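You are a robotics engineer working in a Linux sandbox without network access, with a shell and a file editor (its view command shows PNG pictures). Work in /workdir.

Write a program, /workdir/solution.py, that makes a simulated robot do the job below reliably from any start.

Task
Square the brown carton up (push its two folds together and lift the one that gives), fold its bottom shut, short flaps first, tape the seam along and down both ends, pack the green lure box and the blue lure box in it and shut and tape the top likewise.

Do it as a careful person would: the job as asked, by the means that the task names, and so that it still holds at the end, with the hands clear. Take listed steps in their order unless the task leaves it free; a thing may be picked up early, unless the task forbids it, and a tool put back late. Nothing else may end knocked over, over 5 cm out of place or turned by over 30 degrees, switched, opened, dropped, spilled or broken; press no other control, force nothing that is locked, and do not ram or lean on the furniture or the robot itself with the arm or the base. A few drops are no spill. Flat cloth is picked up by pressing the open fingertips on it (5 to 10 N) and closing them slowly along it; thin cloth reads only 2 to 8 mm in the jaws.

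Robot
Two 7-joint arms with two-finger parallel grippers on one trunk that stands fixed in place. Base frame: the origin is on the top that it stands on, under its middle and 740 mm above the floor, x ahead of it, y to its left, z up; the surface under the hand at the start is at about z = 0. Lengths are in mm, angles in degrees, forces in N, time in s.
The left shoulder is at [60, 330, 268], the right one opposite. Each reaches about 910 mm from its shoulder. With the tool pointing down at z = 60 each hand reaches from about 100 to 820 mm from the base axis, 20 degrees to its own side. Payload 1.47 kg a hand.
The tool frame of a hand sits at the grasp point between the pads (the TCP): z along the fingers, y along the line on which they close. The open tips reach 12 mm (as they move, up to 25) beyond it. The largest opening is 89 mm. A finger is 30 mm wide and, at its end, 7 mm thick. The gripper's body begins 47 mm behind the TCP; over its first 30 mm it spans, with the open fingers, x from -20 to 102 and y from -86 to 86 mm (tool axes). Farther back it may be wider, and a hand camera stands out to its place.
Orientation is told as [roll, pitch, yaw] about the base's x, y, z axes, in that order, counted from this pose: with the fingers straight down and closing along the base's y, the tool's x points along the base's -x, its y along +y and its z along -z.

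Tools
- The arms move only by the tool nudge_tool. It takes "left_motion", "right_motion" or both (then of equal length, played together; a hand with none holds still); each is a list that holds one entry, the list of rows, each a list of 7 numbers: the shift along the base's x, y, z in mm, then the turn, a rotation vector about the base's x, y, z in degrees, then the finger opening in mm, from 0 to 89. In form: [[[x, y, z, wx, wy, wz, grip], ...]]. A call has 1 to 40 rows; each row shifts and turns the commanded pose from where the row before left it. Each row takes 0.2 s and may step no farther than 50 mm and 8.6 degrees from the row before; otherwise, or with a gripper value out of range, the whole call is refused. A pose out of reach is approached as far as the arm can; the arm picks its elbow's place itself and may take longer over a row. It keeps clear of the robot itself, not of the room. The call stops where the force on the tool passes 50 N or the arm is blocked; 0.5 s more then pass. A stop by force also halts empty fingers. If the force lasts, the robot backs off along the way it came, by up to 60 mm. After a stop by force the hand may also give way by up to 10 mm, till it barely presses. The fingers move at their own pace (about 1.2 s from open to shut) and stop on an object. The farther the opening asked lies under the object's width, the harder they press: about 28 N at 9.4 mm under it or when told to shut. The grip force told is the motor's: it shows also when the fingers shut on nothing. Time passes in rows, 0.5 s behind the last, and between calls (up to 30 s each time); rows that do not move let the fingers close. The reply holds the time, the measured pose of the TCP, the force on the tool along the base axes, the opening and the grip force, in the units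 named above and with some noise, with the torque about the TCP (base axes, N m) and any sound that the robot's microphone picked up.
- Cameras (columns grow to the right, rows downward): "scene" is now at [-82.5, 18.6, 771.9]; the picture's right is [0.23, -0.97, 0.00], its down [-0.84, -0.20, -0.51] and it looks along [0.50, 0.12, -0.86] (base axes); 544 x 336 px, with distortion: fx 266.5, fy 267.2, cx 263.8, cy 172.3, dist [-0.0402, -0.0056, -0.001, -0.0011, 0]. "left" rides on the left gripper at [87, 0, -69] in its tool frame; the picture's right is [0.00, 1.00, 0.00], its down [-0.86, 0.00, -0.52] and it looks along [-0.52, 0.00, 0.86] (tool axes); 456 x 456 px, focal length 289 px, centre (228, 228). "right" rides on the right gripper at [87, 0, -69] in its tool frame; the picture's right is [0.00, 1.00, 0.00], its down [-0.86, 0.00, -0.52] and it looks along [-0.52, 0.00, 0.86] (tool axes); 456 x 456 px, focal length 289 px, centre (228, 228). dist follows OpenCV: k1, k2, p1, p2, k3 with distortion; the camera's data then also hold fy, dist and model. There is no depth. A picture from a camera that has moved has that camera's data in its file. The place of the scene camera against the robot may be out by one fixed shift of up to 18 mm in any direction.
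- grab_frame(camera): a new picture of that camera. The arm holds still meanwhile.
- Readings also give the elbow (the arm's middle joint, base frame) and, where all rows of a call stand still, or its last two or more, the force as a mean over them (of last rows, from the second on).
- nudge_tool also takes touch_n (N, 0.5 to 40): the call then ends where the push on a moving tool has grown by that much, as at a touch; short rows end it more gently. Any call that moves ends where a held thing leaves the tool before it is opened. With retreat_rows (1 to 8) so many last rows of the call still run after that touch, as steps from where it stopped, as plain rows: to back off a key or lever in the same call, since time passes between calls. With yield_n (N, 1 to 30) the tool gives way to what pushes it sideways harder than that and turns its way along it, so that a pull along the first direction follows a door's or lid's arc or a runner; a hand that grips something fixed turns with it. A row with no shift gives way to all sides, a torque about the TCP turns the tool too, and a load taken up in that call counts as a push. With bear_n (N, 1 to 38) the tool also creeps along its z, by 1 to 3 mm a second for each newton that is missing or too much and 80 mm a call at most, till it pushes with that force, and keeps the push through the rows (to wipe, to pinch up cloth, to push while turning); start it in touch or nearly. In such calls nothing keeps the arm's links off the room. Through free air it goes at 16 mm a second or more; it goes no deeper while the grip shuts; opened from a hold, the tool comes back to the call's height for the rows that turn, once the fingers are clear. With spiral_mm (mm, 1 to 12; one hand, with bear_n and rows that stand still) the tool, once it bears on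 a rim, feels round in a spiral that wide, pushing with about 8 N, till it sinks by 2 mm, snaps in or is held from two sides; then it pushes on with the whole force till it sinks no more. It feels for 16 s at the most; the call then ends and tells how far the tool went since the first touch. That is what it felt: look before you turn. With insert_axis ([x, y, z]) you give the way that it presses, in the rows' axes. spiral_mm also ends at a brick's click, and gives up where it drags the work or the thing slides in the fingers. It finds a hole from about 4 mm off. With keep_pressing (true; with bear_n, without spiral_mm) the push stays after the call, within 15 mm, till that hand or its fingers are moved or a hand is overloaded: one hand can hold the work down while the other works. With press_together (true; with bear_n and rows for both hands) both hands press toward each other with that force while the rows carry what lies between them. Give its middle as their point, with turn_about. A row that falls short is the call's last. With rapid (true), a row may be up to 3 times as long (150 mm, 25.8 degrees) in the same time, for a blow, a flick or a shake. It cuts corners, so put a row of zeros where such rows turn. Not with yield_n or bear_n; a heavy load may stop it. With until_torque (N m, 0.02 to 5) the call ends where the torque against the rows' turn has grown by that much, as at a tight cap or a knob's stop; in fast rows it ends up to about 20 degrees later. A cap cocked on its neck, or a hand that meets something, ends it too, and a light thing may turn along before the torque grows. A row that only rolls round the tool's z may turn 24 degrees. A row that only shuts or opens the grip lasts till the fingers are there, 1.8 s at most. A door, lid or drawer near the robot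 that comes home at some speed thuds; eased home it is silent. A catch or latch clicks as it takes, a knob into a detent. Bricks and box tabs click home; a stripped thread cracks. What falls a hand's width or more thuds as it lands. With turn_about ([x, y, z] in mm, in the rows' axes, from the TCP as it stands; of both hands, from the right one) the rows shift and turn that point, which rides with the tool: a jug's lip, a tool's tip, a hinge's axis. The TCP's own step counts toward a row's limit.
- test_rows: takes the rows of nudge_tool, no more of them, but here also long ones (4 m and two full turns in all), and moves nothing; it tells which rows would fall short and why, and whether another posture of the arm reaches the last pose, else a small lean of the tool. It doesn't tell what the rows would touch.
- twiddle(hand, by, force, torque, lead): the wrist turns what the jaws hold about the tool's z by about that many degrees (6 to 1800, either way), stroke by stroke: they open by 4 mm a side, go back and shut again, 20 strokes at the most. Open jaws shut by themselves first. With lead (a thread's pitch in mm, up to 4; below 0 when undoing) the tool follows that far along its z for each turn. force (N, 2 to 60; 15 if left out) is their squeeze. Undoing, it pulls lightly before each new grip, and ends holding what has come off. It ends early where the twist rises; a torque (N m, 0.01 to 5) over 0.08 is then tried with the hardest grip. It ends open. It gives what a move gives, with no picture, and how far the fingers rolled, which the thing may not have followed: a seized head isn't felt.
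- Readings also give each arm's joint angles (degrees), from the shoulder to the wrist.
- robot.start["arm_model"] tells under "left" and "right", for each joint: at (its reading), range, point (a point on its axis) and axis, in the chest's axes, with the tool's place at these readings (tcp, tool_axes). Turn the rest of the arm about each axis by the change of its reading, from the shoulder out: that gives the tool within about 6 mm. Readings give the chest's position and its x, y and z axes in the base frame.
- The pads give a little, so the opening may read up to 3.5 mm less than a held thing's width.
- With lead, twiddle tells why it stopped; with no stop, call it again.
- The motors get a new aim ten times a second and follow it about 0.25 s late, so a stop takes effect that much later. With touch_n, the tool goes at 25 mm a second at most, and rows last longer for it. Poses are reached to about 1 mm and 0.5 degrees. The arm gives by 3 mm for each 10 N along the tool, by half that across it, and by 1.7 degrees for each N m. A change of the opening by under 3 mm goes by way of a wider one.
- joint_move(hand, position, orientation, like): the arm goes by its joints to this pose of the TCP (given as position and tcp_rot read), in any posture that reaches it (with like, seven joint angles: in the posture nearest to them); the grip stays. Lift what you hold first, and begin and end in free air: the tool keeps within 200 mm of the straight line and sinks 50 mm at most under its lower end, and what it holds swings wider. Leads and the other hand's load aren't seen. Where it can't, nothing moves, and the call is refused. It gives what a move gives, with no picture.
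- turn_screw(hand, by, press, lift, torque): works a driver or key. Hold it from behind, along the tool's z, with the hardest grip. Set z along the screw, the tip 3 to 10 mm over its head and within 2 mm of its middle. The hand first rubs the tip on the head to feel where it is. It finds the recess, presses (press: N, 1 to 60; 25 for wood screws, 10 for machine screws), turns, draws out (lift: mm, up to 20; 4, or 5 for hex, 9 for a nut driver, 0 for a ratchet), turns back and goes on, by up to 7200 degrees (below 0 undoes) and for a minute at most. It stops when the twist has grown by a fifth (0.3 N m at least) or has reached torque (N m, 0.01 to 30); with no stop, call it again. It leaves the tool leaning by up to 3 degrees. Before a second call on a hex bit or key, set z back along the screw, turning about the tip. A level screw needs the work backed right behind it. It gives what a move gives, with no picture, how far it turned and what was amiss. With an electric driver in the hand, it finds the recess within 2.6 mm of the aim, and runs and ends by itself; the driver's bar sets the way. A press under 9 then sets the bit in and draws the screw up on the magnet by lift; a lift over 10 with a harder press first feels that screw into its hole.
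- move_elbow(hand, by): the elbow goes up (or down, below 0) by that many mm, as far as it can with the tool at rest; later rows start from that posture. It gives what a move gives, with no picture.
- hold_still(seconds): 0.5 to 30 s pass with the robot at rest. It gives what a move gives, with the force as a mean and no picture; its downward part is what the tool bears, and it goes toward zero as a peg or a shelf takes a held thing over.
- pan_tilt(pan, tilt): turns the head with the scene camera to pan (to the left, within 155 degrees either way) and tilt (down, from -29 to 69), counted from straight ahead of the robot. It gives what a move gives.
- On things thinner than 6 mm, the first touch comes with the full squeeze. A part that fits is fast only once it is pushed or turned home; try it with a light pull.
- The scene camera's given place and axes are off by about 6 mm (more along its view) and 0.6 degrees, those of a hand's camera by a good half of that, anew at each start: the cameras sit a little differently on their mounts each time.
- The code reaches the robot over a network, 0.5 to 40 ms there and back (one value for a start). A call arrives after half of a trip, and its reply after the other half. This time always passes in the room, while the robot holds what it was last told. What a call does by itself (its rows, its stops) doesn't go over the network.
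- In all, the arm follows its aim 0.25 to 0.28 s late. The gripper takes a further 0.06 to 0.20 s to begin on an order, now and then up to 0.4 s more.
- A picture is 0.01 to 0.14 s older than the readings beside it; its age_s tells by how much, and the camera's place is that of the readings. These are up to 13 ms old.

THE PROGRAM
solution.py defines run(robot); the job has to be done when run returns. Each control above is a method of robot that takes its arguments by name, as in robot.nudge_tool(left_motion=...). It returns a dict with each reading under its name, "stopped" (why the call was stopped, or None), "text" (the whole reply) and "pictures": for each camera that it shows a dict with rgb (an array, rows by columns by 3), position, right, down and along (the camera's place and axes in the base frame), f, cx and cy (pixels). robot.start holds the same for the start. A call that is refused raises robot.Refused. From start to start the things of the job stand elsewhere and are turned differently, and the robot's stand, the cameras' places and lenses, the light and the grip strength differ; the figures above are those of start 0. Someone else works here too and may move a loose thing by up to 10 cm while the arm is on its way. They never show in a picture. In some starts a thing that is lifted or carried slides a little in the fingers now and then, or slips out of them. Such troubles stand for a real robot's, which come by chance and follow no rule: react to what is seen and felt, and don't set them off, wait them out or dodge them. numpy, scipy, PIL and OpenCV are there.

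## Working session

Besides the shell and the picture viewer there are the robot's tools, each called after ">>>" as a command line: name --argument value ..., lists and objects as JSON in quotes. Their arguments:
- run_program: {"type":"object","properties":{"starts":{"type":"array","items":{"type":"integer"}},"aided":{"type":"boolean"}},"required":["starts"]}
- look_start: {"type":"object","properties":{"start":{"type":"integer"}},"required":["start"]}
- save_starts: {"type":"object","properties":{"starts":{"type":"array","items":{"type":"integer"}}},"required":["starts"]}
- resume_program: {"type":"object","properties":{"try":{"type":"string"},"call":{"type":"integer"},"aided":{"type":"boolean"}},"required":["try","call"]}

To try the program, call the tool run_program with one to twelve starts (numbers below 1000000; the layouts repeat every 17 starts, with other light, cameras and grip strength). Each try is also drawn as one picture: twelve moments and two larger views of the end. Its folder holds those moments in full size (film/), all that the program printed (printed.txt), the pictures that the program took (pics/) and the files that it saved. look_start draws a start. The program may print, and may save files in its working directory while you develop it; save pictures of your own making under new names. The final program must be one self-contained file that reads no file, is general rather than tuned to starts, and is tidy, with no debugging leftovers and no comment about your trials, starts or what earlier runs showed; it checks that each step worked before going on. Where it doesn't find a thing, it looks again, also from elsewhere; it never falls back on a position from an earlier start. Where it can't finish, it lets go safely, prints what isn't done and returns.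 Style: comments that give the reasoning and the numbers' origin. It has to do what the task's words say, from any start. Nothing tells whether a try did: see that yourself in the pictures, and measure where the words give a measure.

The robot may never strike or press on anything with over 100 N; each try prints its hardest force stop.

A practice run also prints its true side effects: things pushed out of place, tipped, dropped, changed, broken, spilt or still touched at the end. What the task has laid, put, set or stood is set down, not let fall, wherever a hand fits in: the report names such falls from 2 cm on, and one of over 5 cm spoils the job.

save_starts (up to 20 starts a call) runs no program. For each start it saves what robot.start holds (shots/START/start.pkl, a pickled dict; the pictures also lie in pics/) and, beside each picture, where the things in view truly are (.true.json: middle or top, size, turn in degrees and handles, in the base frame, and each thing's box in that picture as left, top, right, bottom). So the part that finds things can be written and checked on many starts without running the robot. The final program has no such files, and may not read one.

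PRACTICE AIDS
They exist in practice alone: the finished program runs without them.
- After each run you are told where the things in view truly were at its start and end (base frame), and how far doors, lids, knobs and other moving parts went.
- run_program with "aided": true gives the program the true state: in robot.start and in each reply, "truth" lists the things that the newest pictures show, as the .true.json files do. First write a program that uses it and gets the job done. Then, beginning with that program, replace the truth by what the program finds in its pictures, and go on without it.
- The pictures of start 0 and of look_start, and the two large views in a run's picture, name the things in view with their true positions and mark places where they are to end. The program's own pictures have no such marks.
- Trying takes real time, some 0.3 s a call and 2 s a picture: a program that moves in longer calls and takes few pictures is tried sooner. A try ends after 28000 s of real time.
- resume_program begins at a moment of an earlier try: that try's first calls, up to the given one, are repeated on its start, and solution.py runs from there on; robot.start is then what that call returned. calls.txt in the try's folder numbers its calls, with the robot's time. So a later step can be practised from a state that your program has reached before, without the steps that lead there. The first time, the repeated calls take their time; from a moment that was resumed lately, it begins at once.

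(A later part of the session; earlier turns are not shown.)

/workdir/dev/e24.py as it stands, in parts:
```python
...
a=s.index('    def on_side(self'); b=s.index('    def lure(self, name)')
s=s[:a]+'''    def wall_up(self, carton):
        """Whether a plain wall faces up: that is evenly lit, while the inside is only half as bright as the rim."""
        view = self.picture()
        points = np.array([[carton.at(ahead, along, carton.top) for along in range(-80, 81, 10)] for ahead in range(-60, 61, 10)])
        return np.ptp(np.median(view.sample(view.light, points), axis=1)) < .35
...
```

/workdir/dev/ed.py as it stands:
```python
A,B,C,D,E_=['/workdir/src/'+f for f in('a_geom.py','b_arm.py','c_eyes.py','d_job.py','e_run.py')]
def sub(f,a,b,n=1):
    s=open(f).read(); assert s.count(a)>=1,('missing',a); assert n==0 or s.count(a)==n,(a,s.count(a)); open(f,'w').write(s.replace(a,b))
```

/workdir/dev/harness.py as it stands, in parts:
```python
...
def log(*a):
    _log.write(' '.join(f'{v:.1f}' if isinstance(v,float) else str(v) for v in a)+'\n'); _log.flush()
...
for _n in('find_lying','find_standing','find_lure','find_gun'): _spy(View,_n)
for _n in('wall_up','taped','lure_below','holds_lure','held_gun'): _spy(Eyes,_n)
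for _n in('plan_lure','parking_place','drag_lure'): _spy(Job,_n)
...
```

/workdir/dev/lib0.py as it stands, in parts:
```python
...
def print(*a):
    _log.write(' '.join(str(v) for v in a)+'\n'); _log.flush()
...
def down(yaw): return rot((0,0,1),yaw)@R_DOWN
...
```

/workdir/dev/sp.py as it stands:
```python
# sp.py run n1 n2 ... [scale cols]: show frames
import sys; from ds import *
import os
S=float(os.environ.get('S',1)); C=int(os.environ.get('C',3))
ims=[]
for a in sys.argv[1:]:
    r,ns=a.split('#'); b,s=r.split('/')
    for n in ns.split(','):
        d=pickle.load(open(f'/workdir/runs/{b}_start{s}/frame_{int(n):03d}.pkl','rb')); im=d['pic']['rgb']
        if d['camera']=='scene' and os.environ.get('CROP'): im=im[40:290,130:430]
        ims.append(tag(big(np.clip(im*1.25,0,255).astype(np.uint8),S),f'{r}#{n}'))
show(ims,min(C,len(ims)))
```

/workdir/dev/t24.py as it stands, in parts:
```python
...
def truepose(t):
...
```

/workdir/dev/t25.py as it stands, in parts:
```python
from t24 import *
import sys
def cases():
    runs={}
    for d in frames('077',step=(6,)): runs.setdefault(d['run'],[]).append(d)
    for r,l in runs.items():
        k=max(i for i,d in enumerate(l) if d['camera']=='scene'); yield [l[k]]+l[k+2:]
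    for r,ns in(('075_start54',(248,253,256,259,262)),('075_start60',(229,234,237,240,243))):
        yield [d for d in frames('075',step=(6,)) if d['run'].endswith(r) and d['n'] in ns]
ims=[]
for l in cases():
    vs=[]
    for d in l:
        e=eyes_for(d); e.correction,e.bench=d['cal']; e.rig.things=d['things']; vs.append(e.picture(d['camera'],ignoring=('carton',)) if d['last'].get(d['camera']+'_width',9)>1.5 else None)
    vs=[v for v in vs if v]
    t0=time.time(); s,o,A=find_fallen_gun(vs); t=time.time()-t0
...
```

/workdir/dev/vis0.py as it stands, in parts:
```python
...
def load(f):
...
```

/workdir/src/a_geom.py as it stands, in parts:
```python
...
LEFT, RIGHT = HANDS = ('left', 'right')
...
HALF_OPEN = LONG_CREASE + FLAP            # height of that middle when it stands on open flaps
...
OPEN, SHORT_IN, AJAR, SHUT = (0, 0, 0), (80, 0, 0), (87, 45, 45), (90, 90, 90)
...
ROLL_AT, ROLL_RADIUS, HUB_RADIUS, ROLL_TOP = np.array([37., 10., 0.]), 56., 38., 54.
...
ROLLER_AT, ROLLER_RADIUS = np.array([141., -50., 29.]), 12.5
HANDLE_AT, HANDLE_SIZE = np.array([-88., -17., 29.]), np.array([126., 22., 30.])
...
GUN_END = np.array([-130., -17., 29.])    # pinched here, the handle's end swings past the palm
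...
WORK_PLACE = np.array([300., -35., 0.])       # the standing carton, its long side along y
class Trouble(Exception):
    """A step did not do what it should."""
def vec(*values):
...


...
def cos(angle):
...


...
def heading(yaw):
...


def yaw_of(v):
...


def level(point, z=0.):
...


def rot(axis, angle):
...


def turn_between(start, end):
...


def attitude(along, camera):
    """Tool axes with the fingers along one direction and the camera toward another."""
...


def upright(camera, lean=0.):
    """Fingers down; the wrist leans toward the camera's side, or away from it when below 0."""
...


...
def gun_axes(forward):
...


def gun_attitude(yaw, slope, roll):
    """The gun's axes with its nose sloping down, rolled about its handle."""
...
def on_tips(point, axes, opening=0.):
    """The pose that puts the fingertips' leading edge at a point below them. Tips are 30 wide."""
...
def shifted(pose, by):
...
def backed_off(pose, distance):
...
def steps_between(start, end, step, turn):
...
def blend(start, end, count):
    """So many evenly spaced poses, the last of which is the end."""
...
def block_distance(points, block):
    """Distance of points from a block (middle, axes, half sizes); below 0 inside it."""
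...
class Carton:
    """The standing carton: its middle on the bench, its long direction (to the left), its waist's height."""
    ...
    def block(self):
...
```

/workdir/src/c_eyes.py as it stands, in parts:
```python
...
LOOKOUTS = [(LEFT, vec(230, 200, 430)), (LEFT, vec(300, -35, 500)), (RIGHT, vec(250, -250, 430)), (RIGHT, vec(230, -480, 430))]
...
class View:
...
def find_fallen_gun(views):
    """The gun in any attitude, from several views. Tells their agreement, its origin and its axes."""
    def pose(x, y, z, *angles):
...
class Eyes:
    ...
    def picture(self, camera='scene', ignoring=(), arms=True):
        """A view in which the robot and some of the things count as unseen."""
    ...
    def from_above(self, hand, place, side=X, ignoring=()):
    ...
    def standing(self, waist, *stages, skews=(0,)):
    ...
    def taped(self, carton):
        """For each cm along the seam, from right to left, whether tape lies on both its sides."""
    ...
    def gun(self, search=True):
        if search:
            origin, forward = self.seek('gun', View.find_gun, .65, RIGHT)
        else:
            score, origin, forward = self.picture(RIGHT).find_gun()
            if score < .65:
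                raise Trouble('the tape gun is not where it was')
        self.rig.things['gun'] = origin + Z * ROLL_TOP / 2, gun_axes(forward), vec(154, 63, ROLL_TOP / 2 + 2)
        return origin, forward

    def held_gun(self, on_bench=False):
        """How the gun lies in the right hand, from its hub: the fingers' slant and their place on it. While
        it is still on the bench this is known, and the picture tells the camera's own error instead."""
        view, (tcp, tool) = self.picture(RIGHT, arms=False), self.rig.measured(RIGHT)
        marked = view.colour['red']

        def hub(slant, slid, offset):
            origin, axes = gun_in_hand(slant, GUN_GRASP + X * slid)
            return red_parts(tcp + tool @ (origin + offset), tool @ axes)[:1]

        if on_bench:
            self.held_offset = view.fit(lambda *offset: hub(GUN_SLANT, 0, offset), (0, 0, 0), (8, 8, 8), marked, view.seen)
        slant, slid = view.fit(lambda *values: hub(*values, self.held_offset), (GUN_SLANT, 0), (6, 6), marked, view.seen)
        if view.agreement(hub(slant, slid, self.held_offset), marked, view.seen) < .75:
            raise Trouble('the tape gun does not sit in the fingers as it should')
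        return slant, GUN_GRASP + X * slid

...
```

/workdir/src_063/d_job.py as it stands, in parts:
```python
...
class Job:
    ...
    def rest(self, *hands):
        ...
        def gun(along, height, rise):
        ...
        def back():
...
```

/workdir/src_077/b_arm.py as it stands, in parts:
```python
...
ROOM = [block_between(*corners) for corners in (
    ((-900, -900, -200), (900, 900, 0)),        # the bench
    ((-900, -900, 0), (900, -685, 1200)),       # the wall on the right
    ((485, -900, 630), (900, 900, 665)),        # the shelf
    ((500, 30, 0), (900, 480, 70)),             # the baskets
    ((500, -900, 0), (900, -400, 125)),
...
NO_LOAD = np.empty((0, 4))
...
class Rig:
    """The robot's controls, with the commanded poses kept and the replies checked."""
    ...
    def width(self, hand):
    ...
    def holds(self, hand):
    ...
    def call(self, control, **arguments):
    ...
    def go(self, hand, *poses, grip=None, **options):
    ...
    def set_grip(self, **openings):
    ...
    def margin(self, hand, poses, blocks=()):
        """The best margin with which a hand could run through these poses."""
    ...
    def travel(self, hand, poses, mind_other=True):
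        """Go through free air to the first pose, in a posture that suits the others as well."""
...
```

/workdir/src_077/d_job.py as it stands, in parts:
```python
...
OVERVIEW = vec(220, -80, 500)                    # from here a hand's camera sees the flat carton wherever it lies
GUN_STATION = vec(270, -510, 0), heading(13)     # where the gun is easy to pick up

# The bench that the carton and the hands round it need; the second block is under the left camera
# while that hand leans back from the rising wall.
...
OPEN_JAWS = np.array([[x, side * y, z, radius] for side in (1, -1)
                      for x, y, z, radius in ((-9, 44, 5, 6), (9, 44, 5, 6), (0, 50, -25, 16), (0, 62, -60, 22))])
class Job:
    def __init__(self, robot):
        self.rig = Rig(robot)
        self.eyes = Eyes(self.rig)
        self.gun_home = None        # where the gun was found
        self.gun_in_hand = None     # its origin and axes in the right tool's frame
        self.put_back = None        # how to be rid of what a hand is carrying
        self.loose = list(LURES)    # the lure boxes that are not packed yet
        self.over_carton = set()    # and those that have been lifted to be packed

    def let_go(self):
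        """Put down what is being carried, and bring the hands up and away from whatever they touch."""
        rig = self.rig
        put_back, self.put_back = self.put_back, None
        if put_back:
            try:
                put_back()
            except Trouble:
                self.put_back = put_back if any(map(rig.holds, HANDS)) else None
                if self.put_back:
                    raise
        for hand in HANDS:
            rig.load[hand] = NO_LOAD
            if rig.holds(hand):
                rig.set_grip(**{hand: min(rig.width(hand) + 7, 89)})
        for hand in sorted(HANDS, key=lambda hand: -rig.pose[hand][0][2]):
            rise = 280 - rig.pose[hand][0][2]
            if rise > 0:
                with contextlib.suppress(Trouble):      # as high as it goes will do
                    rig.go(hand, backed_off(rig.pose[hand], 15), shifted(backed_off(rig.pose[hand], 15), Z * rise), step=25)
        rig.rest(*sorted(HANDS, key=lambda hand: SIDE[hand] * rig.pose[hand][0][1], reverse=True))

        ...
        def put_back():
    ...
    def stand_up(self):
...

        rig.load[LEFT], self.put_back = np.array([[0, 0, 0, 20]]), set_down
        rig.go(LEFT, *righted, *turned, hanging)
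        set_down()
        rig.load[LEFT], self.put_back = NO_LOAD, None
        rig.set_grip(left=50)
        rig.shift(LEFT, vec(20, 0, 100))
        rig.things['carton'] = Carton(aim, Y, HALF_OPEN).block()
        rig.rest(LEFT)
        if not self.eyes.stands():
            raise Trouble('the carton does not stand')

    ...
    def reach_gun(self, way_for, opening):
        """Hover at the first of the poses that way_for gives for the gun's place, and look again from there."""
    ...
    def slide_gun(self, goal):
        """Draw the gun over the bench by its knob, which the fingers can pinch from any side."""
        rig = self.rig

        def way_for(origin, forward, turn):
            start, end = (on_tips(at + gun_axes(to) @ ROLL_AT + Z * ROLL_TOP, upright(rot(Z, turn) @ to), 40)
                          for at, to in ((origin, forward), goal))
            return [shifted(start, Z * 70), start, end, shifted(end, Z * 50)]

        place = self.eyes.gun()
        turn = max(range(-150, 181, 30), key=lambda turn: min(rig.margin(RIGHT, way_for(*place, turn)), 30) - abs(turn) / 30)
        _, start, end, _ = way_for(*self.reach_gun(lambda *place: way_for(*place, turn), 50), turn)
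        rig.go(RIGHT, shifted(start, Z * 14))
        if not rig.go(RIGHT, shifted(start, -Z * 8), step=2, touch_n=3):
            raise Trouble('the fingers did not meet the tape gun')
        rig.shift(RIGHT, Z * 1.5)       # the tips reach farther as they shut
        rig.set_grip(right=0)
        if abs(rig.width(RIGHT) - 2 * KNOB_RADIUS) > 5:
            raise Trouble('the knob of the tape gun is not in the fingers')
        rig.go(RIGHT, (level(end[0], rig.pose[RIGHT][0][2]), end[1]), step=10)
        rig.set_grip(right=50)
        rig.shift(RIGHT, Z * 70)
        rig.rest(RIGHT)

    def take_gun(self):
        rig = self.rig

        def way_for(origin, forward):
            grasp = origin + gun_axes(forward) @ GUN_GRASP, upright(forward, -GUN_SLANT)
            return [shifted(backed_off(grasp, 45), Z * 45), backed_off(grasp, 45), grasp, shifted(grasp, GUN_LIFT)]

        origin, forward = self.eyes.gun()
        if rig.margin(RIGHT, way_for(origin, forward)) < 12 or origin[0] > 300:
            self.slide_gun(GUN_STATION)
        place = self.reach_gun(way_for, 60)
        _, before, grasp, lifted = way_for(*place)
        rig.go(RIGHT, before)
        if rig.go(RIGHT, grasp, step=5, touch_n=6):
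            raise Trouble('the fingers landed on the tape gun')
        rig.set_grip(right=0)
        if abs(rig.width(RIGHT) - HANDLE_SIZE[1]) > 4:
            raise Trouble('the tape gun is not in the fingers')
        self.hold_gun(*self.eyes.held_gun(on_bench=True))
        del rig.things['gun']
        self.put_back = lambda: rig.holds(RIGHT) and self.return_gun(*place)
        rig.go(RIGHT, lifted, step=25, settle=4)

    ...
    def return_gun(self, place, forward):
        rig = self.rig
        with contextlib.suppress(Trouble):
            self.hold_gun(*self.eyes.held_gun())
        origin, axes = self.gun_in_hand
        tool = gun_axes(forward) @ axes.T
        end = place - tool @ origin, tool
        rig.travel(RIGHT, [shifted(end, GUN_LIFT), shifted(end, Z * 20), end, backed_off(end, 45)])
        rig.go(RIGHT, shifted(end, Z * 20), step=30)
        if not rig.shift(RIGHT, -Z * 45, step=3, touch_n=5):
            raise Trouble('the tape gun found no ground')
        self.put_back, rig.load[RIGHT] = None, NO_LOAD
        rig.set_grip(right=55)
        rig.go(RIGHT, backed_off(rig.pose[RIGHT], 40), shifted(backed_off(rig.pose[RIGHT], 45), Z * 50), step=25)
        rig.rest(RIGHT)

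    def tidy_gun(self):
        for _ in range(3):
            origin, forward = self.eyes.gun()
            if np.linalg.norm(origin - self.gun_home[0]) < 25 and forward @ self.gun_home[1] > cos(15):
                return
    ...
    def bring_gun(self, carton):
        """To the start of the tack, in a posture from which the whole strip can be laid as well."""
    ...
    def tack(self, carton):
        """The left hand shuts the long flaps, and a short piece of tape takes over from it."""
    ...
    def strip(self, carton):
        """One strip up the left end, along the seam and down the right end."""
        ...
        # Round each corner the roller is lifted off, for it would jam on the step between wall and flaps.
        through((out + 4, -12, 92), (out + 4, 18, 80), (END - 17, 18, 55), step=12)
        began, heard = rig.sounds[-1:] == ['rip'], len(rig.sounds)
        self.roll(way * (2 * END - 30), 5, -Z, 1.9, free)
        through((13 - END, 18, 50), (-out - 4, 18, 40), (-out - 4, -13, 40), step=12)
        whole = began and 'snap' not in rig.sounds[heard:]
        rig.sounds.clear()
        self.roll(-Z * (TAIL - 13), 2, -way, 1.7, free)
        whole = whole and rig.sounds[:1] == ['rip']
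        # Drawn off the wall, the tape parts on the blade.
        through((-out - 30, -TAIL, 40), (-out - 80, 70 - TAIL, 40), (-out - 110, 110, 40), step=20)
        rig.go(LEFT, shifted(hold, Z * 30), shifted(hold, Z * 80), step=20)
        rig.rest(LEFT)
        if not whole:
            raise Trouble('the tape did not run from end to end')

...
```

```bash
cd /workdir/dev; cat > e27.py <<'E'
from ed import *
sub(C,'''    def held_gun(self, on_bench=False):''','''    def all_round(self):
        views = [self.picture()]
        for hand, place in LOOKOUTS:
            views.append(self.from_above(hand, place))
            self.rig.rest(hand)
        return views

    def fallen_gun(self, views):
        score, origin, axes = find_fallen_gun(views)
        if score < .5:
            raise Trouble('the tape gun is not to be seen on the bench')
        self.note_gun(origin, axes)
        return origin, axes

    def held_gun(self, on_bench=False):''')
sub(C,'''        self.rig.things['gun'] = origin + Z * ROLL_TOP / 2, gun_axes(forward), vec(154, 63, ROLL_TOP / 2 + 2)
        return origin, forward
''','''        self.note_gun(origin, gun_axes(forward))
        return origin, forward

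    def note_gun(self, origin, axes):
        self.rig.things['gun'] = origin + axes @ Z * ROLL_TOP / 2, axes, vec(154, 63, ROLL_TOP / 2 + 2)
''')
sub(D,'''    def take_gun(self):
''','''    def fetch_gun(self):
        """See that the gun lies on its plate near its station. One that has slipped out may lie anyhow."""
        def handy(origin, forward):
            return np.linalg.norm(origin - GUN_STATION[0]) < 180 and forward @ GUN_STATION[1] > cos(50)

        for _ in range(4):
            with contextlib.suppress(Trouble):
                if handy(*self.eyes.gun(search=False)):
                    return
            views = self.eyes.all_round()
            origin, axes = self.eyes.fallen_gun(views)
            if axes[2, 2] > cos(10) and handy(origin, axes[:, 0]):
                return
            self.lay_gun(self.hang_gun(origin, axes, views))
        raise Trouble('the tape gun does not come to lie on its plate')

    def hang_gun(self, origin, axes, views):
        """Pinch the handle's end and lift it: the gun swivels between the pads till it hangs nose down.
        Tells which way round the fingers close on it."""
        rig = self.rig
        others = [block for name, block in rig.things.items() if name != 'gun']

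        def way_for(origin, axes, closing, slant):
            across, roll = axes @ closing, origin + axes @ ROLL_AT
            fingers = rot(across, slant) @ axes[:, 0]
            grasp = origin + axes @ GUN_END, attitude(fingers, np.cross(across, fingers))
            # It hangs 290 long, and from the left it must pass over the carton.
            hanging = vec(min(roll[0], 370), roll[1], 340 if roll[1] < -170 else 490), upright(np.cross(Z, across))
            return [backed_off(grasp, 90), grasp, shifted(grasp, Z * 10), hanging]

        def merit(pinch):
            way = way_for(origin, axes, *pinch)
            jaws = way[1][0] + OPEN_JAWS[:, :3] @ way[1][1].T
            room = min(3 * (block_distance(jaws, block) - OPEN_JAWS[:, 3]).min() for block in ROOM + others)
            room = min(room, rig.margin(RIGHT, way, others), 20) if room > -20 else room
            return room - 10 * way[1][1][2, 2] - 18 * abs(pinch[0][2])

        pinch = max(((closing, slant) for closing in (Y, -Y, Z, -Z) if abs(axes[2] @ closing) < .8
                     for slant in range(-135, 136, 15) if (rot(axes @ closing, slant) @ axes[:, 0])[2] < -.4), key=merit)
        rig.set_grip(right=70)
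        rig.travel(RIGHT, way_for(origin, axes, *pinch))
        seen = self.eyes.fallen_gun(views + [self.eyes.picture(RIGHT)])
        if np.linalg.norm(seen[0] - origin) > 30 or np.linalg.norm(turn_between(axes, seen[1])) > 30:
            raise Trouble('the tape gun is not where it was')
        before, grasp, *lift = way_for(*seen, *pinch)
        rig.go(RIGHT, before, backed_off(grasp, 45))
        if rig.go(RIGHT, grasp, step=5, touch_n=6):
            raise Trouble('the fingers landed on something by the tape gun')
        rig.set_grip(right=0)
        if not 18 < rig.width(RIGHT) < 38:
            raise Trouble('the tape gun is not in the fingers')
        del rig.things['gun']
        rig.load[RIGHT] = np.array([[0, 0, 70, 25], [0, 0, 165, 70], [0, 0, 245, 45]])
        self.put_back = lambda: rig.holds(RIGHT) and self.lay_gun(pinch[0].sum())
        rig.go(RIGHT, *lift, step=15, settle=4)
        return pinch[0].sum()

    def lay_gun(self, sign):
        """Lower the hanging gun onto its nose at the station, and lay its handle back. Pinched across its
        depth, it can only be stood on roll and roller, where the next pinch finds room across its width."""
        rig = self.rig
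        place, forward = GUN_STATION
        flat = rig.width(RIGHT) < HANDLE_SIZE[1:].mean()
        axes, left = gun_attitude(yaw_of(forward), *(ON_PLATE if flat else ON_ROLLER)), np.cross(Z, forward)
        nose = level(place + gun_axes(forward) @ ROLLER_AT, ROLLER_AT[2] if flat else ROLLER_RADIUS)
        camera = np.cross(Z, axes @ (Y if flat else Z) * sign)

        def at(t, lean):
            """The nose is drawn along a little, for it would jam if it were pushed."""
            rise = rot(left, (1 - t) * (80 if flat else 40))
            return nose + rise @ axes @ (GUN_END - ROLLER_AT) + Z * 35 * (1 - t) ** 2, rot(left, -lean) @ upright(camera)

        # The pads' friction holds it off plumb by up to 15 degrees; leaning the hand puts that on the right side.
        way = [shifted(at(0, 0), Z * 20), shifted(at(0, 35), Z * 20)] + [at(t, 35 - 25 * t ** 2) for t in np.linspace(0, 1, 13)]
        rig.travel(RIGHT, way)
        rig.go(RIGHT, *way[1:], step=12)
        self.put_back, rig.load[RIGHT] = None, NO_LOAD
        rig.set_grip(right=60)
        rig.go(RIGHT, backed_off(rig.pose[RIGHT], 90), step=25)
        self.eyes.note_gun(nose - axes @ ROLLER_AT, axes)
        rig.rest(RIGHT)

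    def take_gun(self):
''')
sub(D,"< 12 or origin[0] > 300:","< 12 or origin[0] > 300 or origin[1] > -440:")
sub(D,'''        rig.go(RIGHT, backed_off(rig.pose[RIGHT], 40), shifted(backed_off(rig.pose[RIGHT], 45), Z * 50), step=25)
        rig.rest(RIGHT)

    def tidy_gun(self):
''','''        rig.go(RIGHT, backed_off(rig.pose[RIGHT], 40), shifted(backed_off(rig.pose[RIGHT], 45), Z * 50), step=25)
        self.eyes.note_gun(place, gun_axes(forward))
        rig.rest(RIGHT)

    def tidy_gun(self):
        self.fetch_gun()
''')
sub(D,'''        whole = whole and rig.sounds[:1] == ['rip']
''','''        self.strip_laid = whole and rig.sounds[:1] == ['rip']
''')
sub(D,'''        rig.rest(LEFT)
        if not whole:
''','''        rig.rest(LEFT)
        if not self.strip_laid:
''')
sub(D,'''        rig = self.rig
        tacked = self.eyes.taped(self.carton(waist, AJAR)).sum() >= 5
        self.take_gun()
        carton = self.eyes.standing(waist, SHUT if tacked else AJAR)
        if tacked:
            self.bring_gun(carton)
        else:
            self.tack(carton)
        self.strip(carton)
        self.put_back()
        self.eyes.gun()
        if not self.eyes.taped(self.eyes.standing(waist, SHUT)).all():
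            raise Trouble('the seam is not taped all along')
''','''        self.fetch_gun()
        if not self.strip_laid:
            tacked = self.eyes.taped(self.carton(waist, AJAR)).sum() >= 5
            self.take_gun()
            carton = self.eyes.standing(waist, SHUT if tacked else AJAR)
            if tacked:
                self.bring_gun(carton)
            else:
                self.tack(carton)
            self.strip(carton)
            self.put_back()
        whole = self.eyes.taped(self.eyes.standing(waist, SHUT)).all()
        self.strip_laid = False
        if not whole:
            raise Trouble('the seam is not taped all along')
''')
sub(D,'''        self.put_back = None        # how to be rid''','''        self.strip_laid = False     # from when a strip has reached its end till it has been looked at
        self.put_back = None        # how to be rid''')
E
PYTHONPATH=. python3 e27.py
cat > t29.py <<'E'
exec(open('t25.py').read().split('ims=[]')[0]); exec(open('/workdir/src/d_job.py').read())
class Stop(Exception): pass
first=True
for l in cases():
    d=l[0]; job=Job(R(d)); rig=job.rig; rig.things=dict(d['things']); rig.things['carton']=Carton(WORK_PLACE,Y,HALF_OPEN,0,SHUT).block()
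    o,A,_=truepose(T(d,'tape gun'))
    rig.set_grip=lambda **k:None
    def tr(hand,way,**k):
        print(d['id'],'margin',round(rig.margin(hand,way),1),'with things',round(rig.margin(hand,way,list(rig.things.values())),1),'grasp',way[1][0],'fingers',way[1][1][:,2],'closing(gun)',A.T@way[1][1][:,1],f'{time.time()-t0:.1f}s'); raise Stop
    rig.travel=tr; t0=time.time()
    try: job.hang_gun(o,A,[])
    except Stop: pass
for w in(22,30):
    for s in(1,-1):
        rig.last['right_width']=w
        try: job.lay_gun(s)
        except Stop: pass
E
python3 t29.py
```

```text
077/63#195 margin -999.0 with things -999.0 grasp [295.9 566.6   9.1] fingers [-0.3  0.5 -0.8] closing(gun) [-0.  1.  0.] 0.3s
077/64#214 margin -999.0 with things -999.0 grasp [ 177.  -147.2   29. ] fingers [-0.2  0.7 -0.7] closing(gun) [0. 1. 0.] 0.1s
077/65#201 margin 92.7 with things 70.5 grasp [ 306.  -144.2  195.3] fingers [ 0.   0.1 -1. ] closing(gun) [-0.  0.  1.] 1.8s
077/66#202 margin 79.8 with things 43.9 grasp [ 378.6 -187.7  195.1] fingers [-0.4 -0.5 -0.7] closing(gun) [-0.  1.  0.] 2.8s
077/67#236 margin 96.4 with things 70.3 grasp [ 329.8 -150.5  194.8] fingers [-0.   0.1 -1. ] closing(gun) [ 0. -0.  1.] 1.7s
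077/68#212 margin 91.9 with things 85.6 grasp [ 331.5 -205.2  195.3] fingers [-0.   0.1 -1. ] closing(gun) [-0. -0.  1.] 4.0s
077/69#194 margin 20.9 with things 20.9 grasp [ 225.7 -164.8  163.9] fingers [ 0.6 -0.2 -0.8] closing(gun) [-0. -0.  1.] 2.0s
077/70#247 margin -32.6 with things -32.6 grasp [  97.8 -208.3   29. ] fingers [ 0.2 -0.4 -0.9] closing(gun) [-0.  1.  0.] 1.7s
077/71#222 margin -8.2 with things -14.6 grasp [ 435.5 -160.7   18.5] fingers [ 0.   0.2 -1. ] closing(gun) [-0.  1. -0.] 0.2s
077/72#212 margin -77.9 with things -77.9 grasp [ 152.  -291.5   18.5] fingers [ 0.4 -0.8 -0.4] closing(gun) [-0. -0.  1.] 1.6s
077/73#183 margin -73.5 with things -73.5 grasp [ 527.3 -191.6   18.5] fingers [-0.  -0.1 -1. ] closing(gun) [-0.  1.  0.] 0.3s
077/74#244 margin 38.7 with things 38.7 grasp [ 223.3 -538.3   29. ] fingers [-0. -0. -1.] closing(gun) [0. 1. 0.] 2.9s
075/54#248 margin -4.1 with things -4.1 grasp [ 436.6 -440.8   18.5] fingers [ 0.4 -0.5 -0.8] closing(gun) [ 0.  1. -0.] 0.4s
075/60#229 margin -4.2 with things -4.2 grasp [ 462.7 -371.5   18.5] fingers [ 0.5 -0.5 -0.8] closing(gun) [-0.  1.  0.] 0.2s
075/60#229 margin 36.2 with things 36.2 grasp [ 365.4 -505.4  350.9] fingers [ 0.6  0.1 -0.8] closing(gun) [0.8 0.6 0. ] 0.6s
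075/60#229 margin 40.1 with things 40.1 grasp [ 365.4 -505.4  350.9] fingers [ 0.6  0.1 -0.8] closing(gun) [-0.8 -0.6 -0. ] 1.0s
075/60#229 margin 29.9 with things 29.9 grasp [ 377.3 -536.5  337.2] fingers [ 0.6  0.1 -0.8] closing(gun) [0.8 0.6 0. ] 1.5s
075/60#229 margin 29.9 with things 29.9 grasp [ 377.3 -536.5  337.2] fingers [ 0.6  0.1 -0.8] closing(gun) [-0.8 -0.6 -0. ] 1.9s
```

```bash
cd /workdir/dev; cat > e28.py <<'E'
from ed import *
sub(D,'''            grasp = origin + axes @ GUN_END, attitude(fingers, np.cross(across, fingers))
''','''            grasp = origin + axes @ GUN_END - fingers * 10, attitude(fingers, np.cross(across, fingers))     # mid-pad
''')
sub(D,"room = min(3 * (block_distance(jaws, block) - OPEN_JAWS[:, 3]).min() for block in ROOM + others)",
      "room = min(10 + 2 * (block_distance(jaws, block) - OPEN_JAWS[:, 3]).min() for block in ROOM + others)")
sub(D,"return room - 10 * way[1][1][2, 2] - 18 * abs(pinch[0][2])","return room - 10 * way[1][1][2, 2] - 25 * abs(pinch[0][2]) * (room > 0)")
sub(D,'''            return nose + rise @ axes @ (GUN_END - ROLLER_AT) + Z * 35 * (1 - t) ** 2, rot(left, -lean) @ upright(camera)
''','''            pinch = nose + rise @ axes @ (GUN_END - ROLLER_AT) + Z * 35 * (1 - t) ** 2
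            return backed_off((pinch, rot(left, -lean) @ upright(camera)), 10)
''')
sub(D,'''            start, end = (on_tips(at + gun_axes(to) @ ROLL_AT + Z * ROLL_TOP, upright(rot(Z, turn) @ to), 40)
                          for at, to in ((origin, forward), goal))
            return [shifted(start, Z * 70), start, end, shifted(end, Z * 50)]

        place = self.eyes.gun()
        turn = max(range(-150, 181, 30), key=lambda turn: min(rig.margin(RIGHT, way_for(*place, turn)), 30) - abs(turn) / 30)
        _, start, end, _ = way_for(*self.reach_gun(lambda *place: way_for(*place, turn), 50), turn)
''','''            stops = [(at + gun_axes(to) @ ROLL_AT, to) for at, to in ((origin, forward), goal)]
            if forward @ goal[1] < cos(45):
                stops[1:1] = (TURNING_PLACE, forward), (TURNING_PLACE, goal[1])
            way = [on_tips(knob + Z * ROLL_TOP, upright(rot(Z, turn) @ to), 40) for knob, to in stops]
            return [shifted(way[0], Z * 70), *way, shifted(way[-1], Z * 50)]

        place = self.eyes.gun()
        turn = max(range(-150, 181, 30), key=lambda turn: min(rig.margin(RIGHT, way_for(*place, turn)), 30) - abs(turn) / 30)
        _, start, *way, _ = way_for(*self.reach_gun(lambda *place: way_for(*place, turn), 50), turn)
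''')
sub(D,"rig.go(RIGHT, (level(end[0], rig.pose[RIGHT][0][2]), end[1]), step=10)","rig.go(RIGHT, *[(level(tcp, rig.pose[RIGHT][0][2]), axes) for tcp, axes in way], step=10)")
sub(D,'''# where the gun is easy to pick up
''','''# where the gun is easy to pick up
TURNING_PLACE = vec(340, -440, 0)                # round here its handle can swing clear of everything
''')
sub(D,'''        """See that the gun lies on its plate near its station. One that has slipped out may lie anyhow."""
        def handy(origin, forward):
            return np.linalg.norm(origin - GUN_STATION[0]) < 180 and forward @ GUN_STATION[1] > cos(50)

        for _ in range(4):
            with contextlib.suppress(Trouble):
                if handy(*self.eyes.gun(search=False)):
                    return
            views = self.eyes.all_round()
            origin, axes = self.eyes.fallen_gun(views)
            if axes[2, 2] > cos(10) and handy(origin, axes[:, 0]):
                return
            self.lay_gun(self.hang_gun(origin, axes, views))
''','''        """See that the gun lies on its plate, to the right of the work. One that has slipped out may lie anyhow."""
        for _ in range(4):
            try:
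                origin, forward = self.eyes.gun(search=False)
            except Trouble:
                views = self.eyes.all_round()
                origin, axes = self.eyes.fallen_gun(views)
                forward = axes[:, 0]
                if axes[2, 2] < cos(10) or origin[1] > -200:
                    self.lay_gun(self.hang_gun(origin, axes, views))
                    continue
            if origin[1] < -440 and forward @ GUN_STATION[1] > cos(45):
                return
            self.slide_gun(GUN_STATION)
''')
sub(D,"< 12 or origin[0] > 300 or origin[1] > -440:","< 12 or origin[0] > 300:")
sub(D,"'the tape gun does not come to lie on its plate'","'the tape gun does not come to lie as it should'")
E
PYTHONPATH=. python3 e28.py
cat >> t29.py <<'E'
for o,y in(((223,-270,0),-77),((174,-315,0),-62),((279,-375,0),131),((400,-300,0),130),((300,-300,0),175),((200,-500,0),100)):
    job.eyes.gun=lambda **k:(vec(*o),heading(y))
    try: job.slide_gun(GUN_STATION)
    except Stop: pass
E
python3 t29.py
```

```text
077/63#195 margin -999.0 with things -999.0 grasp [296.3 565.3  19. ] fingers [-0.   0.1 -1. ] closing(gun) [-0.  1.  0.] 0.4s
077/64#214 margin -7.9 with things -25.5 grasp [ 177.6 -149.8   38.7] fingers [-0.1  0.3 -1. ] closing(gun) [ 0.  1. -0.] 0.4s
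077/65#201 margin 81.7 with things 29.2 grasp [ 305.8 -137.5  202.8] fingers [ 0.  -0.7 -0.7] closing(gun) [0. 1. 0.] 3.0s
077/66#202 margin 75.2 with things 52.4 grasp [ 383.  -182.8  202.5] fingers [-0.4 -0.5 -0.7] closing(gun) [-0.  1.  0.] 2.7s
077/67#236 margin 82.0 with things 28.1 grasp [ 330.  -143.8  202.2] fingers [-0.  -0.7 -0.7] closing(gun) [ 0.  1. -0.] 2.9s
077/68#212 margin 70.8 with things 29.2 grasp [ 331.2 -198.6  202.8] fingers [ 0.  -0.7 -0.7] closing(gun) [ 0.  1. -0.] 3.0s
077/69#194 margin 22.9 with things 22.9 grasp [ 219.3 -163.   171.4] fingers [ 0.6 -0.2 -0.8] closing(gun) [-0. -0.  1.] 1.5s
077/70#247 margin -31.5 with things -31.5 grasp [  95.5 -203.9   37.7] fingers [ 0.2 -0.4 -0.9] closing(gun) [-0.  1.  0.] 1.6s
077/71#222 margin -2.1 with things -13.0 grasp [ 435.1 -162.5   28.3] fingers [ 0.   0.2 -1. ] closing(gun) [-0.  1. -0.] 0.2s
077/72#212 margin -79.9 with things -79.9 grasp [ 147.8 -283.3   22.6] fingers [ 0.4 -0.8 -0.4] closing(gun) [-0. -0.  1.] 1.4s
077/73#183 margin -40.8 with things -40.8 grasp [ 522.  -195.5   26. ] fingers [ 0.5  0.4 -0.8] closing(gun) [ 0.  1. -0.] 0.2s
077/74#244 margin 39.1 with things 39.1 grasp [ 223.3 -538.3   39. ] fingers [-0. -0. -1.] closing(gun) [0. 1. 0.] 1.8s
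075/54#248 margin 3.4 with things 3.4 grasp [ 432.5 -435.6   26.1] fingers [ 0.4 -0.5 -0.8] closing(gun) [ 0.  1. -0.] 0.4s
075/60#229 margin 3.4 with things 3.4 grasp [ 458.  -367.    26.1] fingers [ 0.5 -0.5 -0.8] closing(gun) [-0.  1.  0.] 0.2s
075/60#229 margin 36.7 with things 36.7 grasp [ 359.8 -506.7  359.1] fingers [ 0.6  0.1 -0.8] closing(gun) [0.8 0.6 0. ] 0.4s
075/60#229 margin 40.2 with things 40.2 grasp [ 359.8 -506.7  359.1] fingers [ 0.6  0.1 -0.8] closing(gun) [-0.8 -0.6 -0. ] 0.7s
075/60#229 margin 29.5 with things 29.5 grasp [ 371.7 -537.8  345.4] fingers [ 0.6  0.1 -0.8] closing(gun) [0.8 0.6 0. ] 0.9s
075/60#229 margin 29.5 with things 29.5 grasp [ 371.7 -537.8  345.4] fingers [ 0.6  0.1 -0.8] closing(gun) [-0.8 -0.6 -0. ] 1.2s
075/60#229 margin 7.5 with things 7.5 grasp [ 241.1 -303.8   78.1] fingers [-0.  0. -1.] closing(gun) [-0.4 -0.9 -0. ] 3.1s
075/60#229 margin -999.0 with things -999.0 grasp [ 200.2 -343.    78.1] fingers [-0.  0. -1.] closing(gun) [ 0.3 -0.9  0. ] 4.8s
075/60#229 margin 16.7 with things 16.7 grasp [ 247.2 -353.6   78.1] fingers [ 0. -0. -1.] closing(gun) [-0.1  1.  -0. ] 6.9s
075/60#229 margin 57.0 with things 37.0 grasp [ 368.6 -278.1   78.1] fingers [ 0. -0. -1.] closing(gun) [-0.1  1.  -0. ] 8.9s
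075/60#229 margin 17.3 with things 17.3 grasp [ 262.3 -306.7   78.1] fingers [ 0. -0. -1.] closing(gun) [0.6 0.8 0. ] 11.4s
075/60#229 margin 13.9 with things 13.9 grasp [ 183.7 -465.3   78.1] fingers [ 0. -0. -1.] closing(gun) [-0.6  0.8 -0.1] 13.2s
```

```bash
cd /workdir/dev; cat > e29.py <<'E'
from ed import *
sub(D,'''            grasp = origin + axes @ GUN_END - fingers * 10, attitude(fingers, np.cross(across, fingers))     # mid-pad
''','''            grasp = backed_off((origin + axes @ GUN_END, attitude(fingers, np.cross(across, fingers))), 10)     # mid-pad
            grasp = shifted(grasp, Z * max(on_tips(Z * 2, grasp[1], 22)[0][2] - grasp[0][2], 0))
''')
E
PYTHONPATH=. python3 e29.py; sed -n 244,256p ../runs/075_start54/calls.txt | cut -c1-120
cat > h_laid.py <<'E'

_prep=prepare
def prepare(job): _prep(job); job.strip_laid=True
E
cat > h_gunfilm.py <<'E'

# practice only: true gun pose after every few rows of the hanging and laying
_go=Rig.go
def _go2(self,hand,*poses,**k):
    if k.get('step') in(12,15) and hand==RIGHT and len(self.load[RIGHT])==3:
        pts=[p for a,b in zip([self.pose[hand],*poses],poses) for p in blend(a,b,steps_between(a,b,70,20))]
        for p in pts:
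            _go(self,hand,p,**k); r=self.call('grab_frame',camera='scene')
            t=[t for t in r.get('truth',[]) if 'gun' in t['name']]
            log('     gun',t and (t[0]['centre'],t[0]['yaw'],t[0]['tilt'],t[0].get('handles')),'M',self.last['right_moment'])
        return False
    return _go(self,hand,*poses,**k)
Rig.go=_go2
E
sed -i "s/for _n in('wall_up','taped',/for _n in('fallen_gun','wall_up','taped',/" harness.py
FROM=075_start54 ./b 6 6 247 h_laid.py h_gunfilm.py
```

```text
244 483.1 s nudge_tool
245 485.3 s nudge_tool
246 485.3 s grab_frame
247 486.9 s nudge_tool
248 488.7 s joint_move
249 491.6 s joint_move
250 491.7 s grab_frame
251 492.3 s grab_frame
252 494.1 s nudge_tool
253 494.1 s grab_frame
254 497.0 s joint_move
255 497.1 s grab_frame
256 500.0 s joint_move
ok
```

>>> resume_program --try "075_start54" --call 250 --aided true

```text
start 54: the program ran to its end; ended at 542 s after 36 calls; force stops 0; side effects: none; picture: runs/078_start54/film.png
truly, at the start (base frame, mm): green lure box middle [201.0, 44.0, 16.0], turned -157.0 degrees; brown carton inside top [87.0, -140.0, 79.0], turned -102.0 degrees; blue lure box middle [188.0, 212.0, 16.0], turned 109.0 degrees; yellow wiping cloth middle [581.0, 126.0, 22.0]; carton leaflet middle [550.0, -220.0, 133.0], turned -93.0 degrees; washing basket middle [622.0, 214.0, 25.0], turned -90.0 degrees; blue wiping cloth middle [623.0, 269.0, 21.0]; red sock middle [437.0, 313.0, 22.0]; brown carton back top flap middle [172.0, -312.0, 11.0], turned to 0.0 degrees (shut 90.0, open 0.0); red tape gun middle [239.0, -555.0, 29.0], turned 17.0 degrees; brown carton front top flap middle [203.0, -165.0, 2.0], turned to 0.0 degrees (shut 90.0, open 0.0); brown carton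 left top flap middle [206.0, -130.0, 8.0], turned to 0.0 degrees (shut 90.0, open 0.0); brown carton back wall middle [92.0, -295.0, 11.0], turned to 178.0 degrees (shut 90.0, open 0.0); brown carton left wall middle [130.0, -114.0, 8.0], turned to 2.0 degrees (shut 90.0, open 0.0)
truly, at the end (base frame, mm): brown carton middle [217.0, -30.0, 119.0], turned -91.0 degrees; green lure box middle [71.0, 119.0, 16.0], turned -179.0 degrees; brown carton inside top [293.0, -32.0, 156.0], turned -91.0 degrees; blue lure box middle [236.0, 237.0, 16.0], turned 90.0 degrees; red sock middle [437.0, 313.0, 22.0]; red tape gun middle [187.0, -309.0, 29.0], turned -92.0 degrees; brown carton right wall middle [291.0, -144.0, 119.0], turned to 89.9 degrees (shut 90.0, open 0.0); red sock middle [421.0, -720.0, 24.0]; carton leaflet middle [550.0, -220.0, 133.0], turned -93.0 degrees; brown carton right bottom flap middle [292.0, -106.0, 158.0], turned to 90.0 degrees (shut 90.0, open 0.0); brown carton left wall middle [296.0, 80.0, 119.0], turned to 89.9 degrees (shut 90.0, open 0.0); brown carton left bottom flap middle [295.0, 42.0, 158.0], turned to 90.0 degrees (shut 90.0, open 0.0); teal t-shirt middle [626.0, -629.0, 39.0]
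truly, parts that move: brown carton back top flap turns from 90 (shut) to 0 (open) degrees: 0 at the start, 0 to 0 on the way, 0 at the end; brown carton front top flap turns from 90 (shut) to 0 (open) degrees: 0 at the start, 0 to 1.8 on the way, 1.8 at the end; brown carton left top flap turns from 90 (shut) to 0 (open) degrees: 0 at the start, 0 to 0.3 on the way, 0.3 at the end; brown carton back wall turns from 90 (shut) to 0 (open) degrees: 178 at the start, 90.1 to 178 on the way, 90.1 at the end; brown carton left wall turns from 90 (shut) to 0 (open) degrees: 2 at the start, 2 to 89.9 on the way, 89.9 at the end; brown carton front bottom flap turns from 90 (shut) to 0 (open) degrees: 90.3 at the start, 90.3 to 90.3 on the way, 90.3 at the end; brown carton back bottom flap turns from 90 (shut) to 0 (open) degrees: 90.1 at the start, 90.1 to 90.1 on the way, 90.1 at the end; brown carton right bottom flap turns from 90 (shut) to 0 (open) degrees: 90 at the start, 90 to 90 on the way, 90 at the end
Could not tape the bottom: the tape gun is not to be seen on the bench.
Could not tape the bottom: the right hand cannot reach [ 189. -336.  148.].
Could not tape the bottom: the right hand cannot reach [ 189. -336.  148.].
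Could not tape the bottom: the right hand cannot reach [ 189. -336.  148.].
Could not tape the bottom: the right hand cannot reach [ 189. -336.  148.].
Not done: tape the bottom
```

```bash
cd /workdir/dev; ALL=1 W=170 ./lg 078/54 247 275 | sed 's/blue@[^ ]* //; s/green@[^ ]* //' ; S=1 C=5 python3 sp.py "078/54#$(ls ../runs/078_start54/frame_* | head -6 | tail -5 | sed 's/.*frame_//; s/.pkl//' | paste -sd,)"
```

```text
#248 496s pic right brown@[217,-30,119]y-91t90 lbf:90.0 rbf:90.0 redt@[380,-461,297]y-1t49
 > find_gun (0.43 [ 82.8 -472.6 0. ] y-13.8)
#249 496s pic scene brown@[217,-30,119]y-91t90 lbf:90.0 rbf:90.0 redt@[380,-461,297]y-1t49
#250 499s joint L [191 200 326] F[-0.7 0.5 -0.5] w88.5 q[ 39 -85 19 157 -2 84 44] 
#251 499s pic left bbf:90.1 brown@[217,-30,119]y-91t90 bw:90.1 fbf:90.3 lbf:90.0 rbf:90.0 redt@[380,-461,298]y-1t49
#252 500s joint L [301 445 331] F[-0.1 -0.1 0.1] w88.5 q[ 36 -58 -35 133 -29 98 10] 
#253 504s joint L [262 -34 396] F[-0.4 0.3 0. ] w88.5 q[ 37 -25 30 117 -16 72 70] 
#254 504s pic left bbf:90.1 brown@[217,-30,119]y-91t90 bw:90.1 fbf:90.3 lbf:90.0 rbf:90.0 redt@[380,-461,298]y-1t49
#255 506s joint L [302 447 330] F[-0.6 -0.6 0.7] w88.5 q[ 34 -57 -34 133 -28 97 9] 
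#256 508s joint R [ 212 -250 325] F[-0.1 -0.4 -3.6] w22.0 g23 q[ 46 -89 7 159 -14 88 45] 
#257 508s pic right bbf:90.1 brown@[217,-30,119]y-91t90 bw:90.1 fbf:90.3 lbf:90.0 rbf:90.0 redt@[265,-233,301]y0t20
#258 510s joint R [ 344 -477 345] F[ 0. 0.3 -3.6] w22.0 g23 q[ 15 -38 -29 126 -17 87 -7] 
#259 513s joint R [ 192 -480 326] F[ 0.2 -0.6 -4. ] w22.0 g22 q[-35 -82 -23 155 -2 81 -43] 
#260 513s pic right brown@[217,-30,119]y-91t90 lbf:90.0 rbf:90.0 redt@[245,-463,298]y0t23
#261 515s joint R [ 344 -478 344] F[ 0. -0.1 -5.2] w22.0 g23 q[ 14 -38 -29 126 -16 86 -8] 
TROUBLE the tape gun is not to be seen on the bench
#262 515s pic scene brown@[217,-30,119]y-91t90 lbf:90.0 rbf:90.0 redt@[377,-461,293]y0t52
#263 528s R [ 344 -479 345] F[0.1 0.5 0.6] w28.9 
===== 6 tape the bottom call 263
#264 528s pic right brown@[217,-30,119]y-91t90 lbf:90.0 rbf:90.0 redt@[187,-309,35]y-93t8
 > find_gun (0.83 [ 184.7 -298.6 0. ] y-93.5)
#265 528s pic right brown@[217,-30,119]y-91t90 lbf:90.0 rbf:90.0 redt@[187,-309,30]y-93t0
 > find_gun (0.84 [ 178.7 -297.3 0. ] y-93.9)
#266 528s pic right brown@[217,-30,119]y-91t90 lbf:90.0 rbf:90.0 redt@[187,-309,29]y-92t0
 > find_gun (0.83 [ 180.2 -298.9 0. ] y-92.4)
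#267 532s R [ 344 -478 345] F[-0.2 0.3 0.5] w49.6 
TROUBLE the right hand cannot reach [ 189. -336. 148.]
#268 532s pic scene brown@[217,-30,119]y-91t90 lbf:90.0 rbf:90.0 redt@[187,-309,29]y-92t0
===== 6 tape the bottom call 268
#269 532s pic right brown@[217,-30,119]y-91t90 lbf:90.0 rbf:90.0 redt@[187,-309,29]y-92t0
 > find_gun (0.83 [ 180.2 -299. 0. ] y-92.4)
#270 532s pic right brown@[217,-30,119]y-91t90 lbf:90.0 rbf:90.0 redt@[187,-309,29]y-92t0
 > find_gun (0.83 [ 180.2 -299. 0. ] y-92.4)
#271 532s pic right brown@[217,-30,119]y-91t90 lbf:90.0 rbf:90.0 redt@[187,-309,29]y-92t0
 > find_gun (0.83 [ 180.3 -299. 0. ] y-92.4)
#272 535s R [ 344 -478 345] F[0.5 0.1 0.5] w49.6 
TROUBLE the right hand cannot reach [ 189. -336. 148.]
#273 535s pic scene brown@[217,-30,119]y-91t90 lbf:90.0 rbf:90.0 redt@[187,-309,29]y-92t0
===== 6 tape the bottom call 273
#274 535s pic right brown@[217,-30,119]y-91t90 lbf:90.0 rbf:90.0 redt@[187,-309,29]y-92t0
 > find_gun (0.83 [ 180.3 -299. 0. ] y-92.4)
#275 535s pic right brown@[217,-30,119]y-91t90 lbf:90.0 rbf:90.0 redt@[187,-309,29]y-92t0
 > find_gun (0.83 [ 180.3 -299. 0. ] y-92.3)
```

View /workdir/v/a.png

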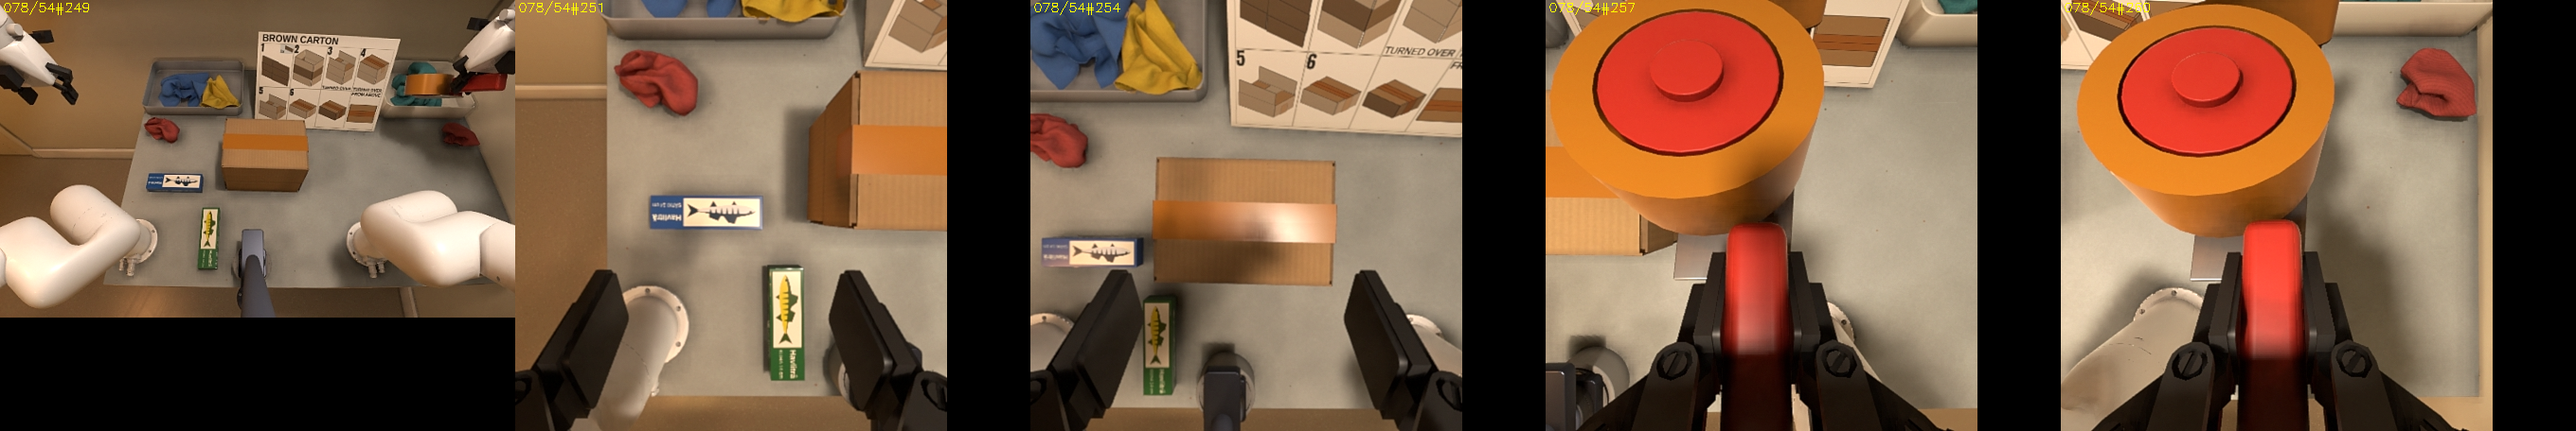

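```bash
cd /workdir; ls runs/076_start54 runs/078_start54 | grep -v frame_; cat runs/076_start54/solution.py 2>/dev/null | head -40; cat runs/076_start54/calls.txt | head -5; grep -n "snap" runs/074_start4[5-7]/log.txt | cut -c1-150 | head
```

```text
runs/076_start54:
calls.txt
film
film.png
log.txt
p02.png
p04.png
p06.png
p08.png
p10.png
p12.png
p14.png
p16.png
p18.png
p20.png
p22.png
pics
printed.txt
solution.py

runs/078_start54:
calls.txt
film
film.png
log.txt
pics
printed.txt
solution.py
import numpy as np,re,cv2
def run(robot):
    f=open('log.txt','w')
    i=0
    for d,n in (((0,-30,0),4),((0,-50,70),12),((0,-30,76),6)):
        for k in range(n):
            r=robot.nudge_tool(right_motion=[[[*(np.array(d)/n).tolist(),0,0,0,0]]])
            i+=1
            print(i,r['right_position'],r['right_wrist_force'],r['right_moment'],r['right_width'],r['right_grip_force'],re.findall(r'^heard: (.*)$', r['text'], re.M),r['stopped'],file=f,flush=True)
            if i%2==0: cv2.imwrite(f'p{i:02d}.png',np.hstack([robot.grab_frame(camera='scene')['pictures']['scene']['rgb'][:,150:],cv2.resize(robot.grab_frame(camera='right')['pictures']['right']['rgb'],(336,336))])[...,::-1])
1 1.2 s pan_tilt
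2 4.2 s joint_move
3 6.4 s joint_move
4 9.8 s joint_move
5 9.9 s grab_frame
runs/074_start45/log.txt:263:#192 406s nudge R [ 295 -339  403] F[ 0.   0.7 -4.3] w21.9 g28  snap  
runs/074_start45/log.txt:303:#231 479s nudge R [ 292 -401  424] F[-0.9  1.2 -3.9] w22.0 g28  snap  
runs/074_start46/log.txt:224:#165 373s nudge R [ 297 -328  401] F[-0.3  0.8 -4.2] w22.0 g28  snap  
runs/074_start46/log.txt:262:#202 443s nudge R [ 296 -390  422] F[ 0.6  1.3 -4. ] w21.9 g28  snap  
runs/074_start47/log.txt:276:#204 430s nudge R [ 301 -342  404] F[-0.6  0.4 -4.1] w22.1 g21  snap  
runs/074_start47/log.txt:317:#244 505s nudge R [ 298 -403  423] F[ 0.3  0.3 -3.5] w21.8 g21  snap  
```

```bash
cd /workdir; cp runs/076_start54/solution.py dev/x2.py; cp dev/x2.py solution.py; sed -n 240,246p runs/076_start54/calls.txt; python3 - <<'E'
import cv2,numpy as np
ims=[cv2.imread(f'/workdir/runs/076_start54/p{i:02d}.png') for i in (2,6,8,10)]
cv2.imwrite('/workdir/v/a.png',np.vstack([np.hstack(ims[:2]),np.hstack(ims[2:])]))
E
```

```text
240 480.8 s nudge_tool
241 482.3 s nudge_tool
242 483.7 s nudge_tool
243 485.2 s nudge_tool
244 486.6 s nudge_tool
245 488.1 s nudge_tool
246 488.9 s nudge_tool
```

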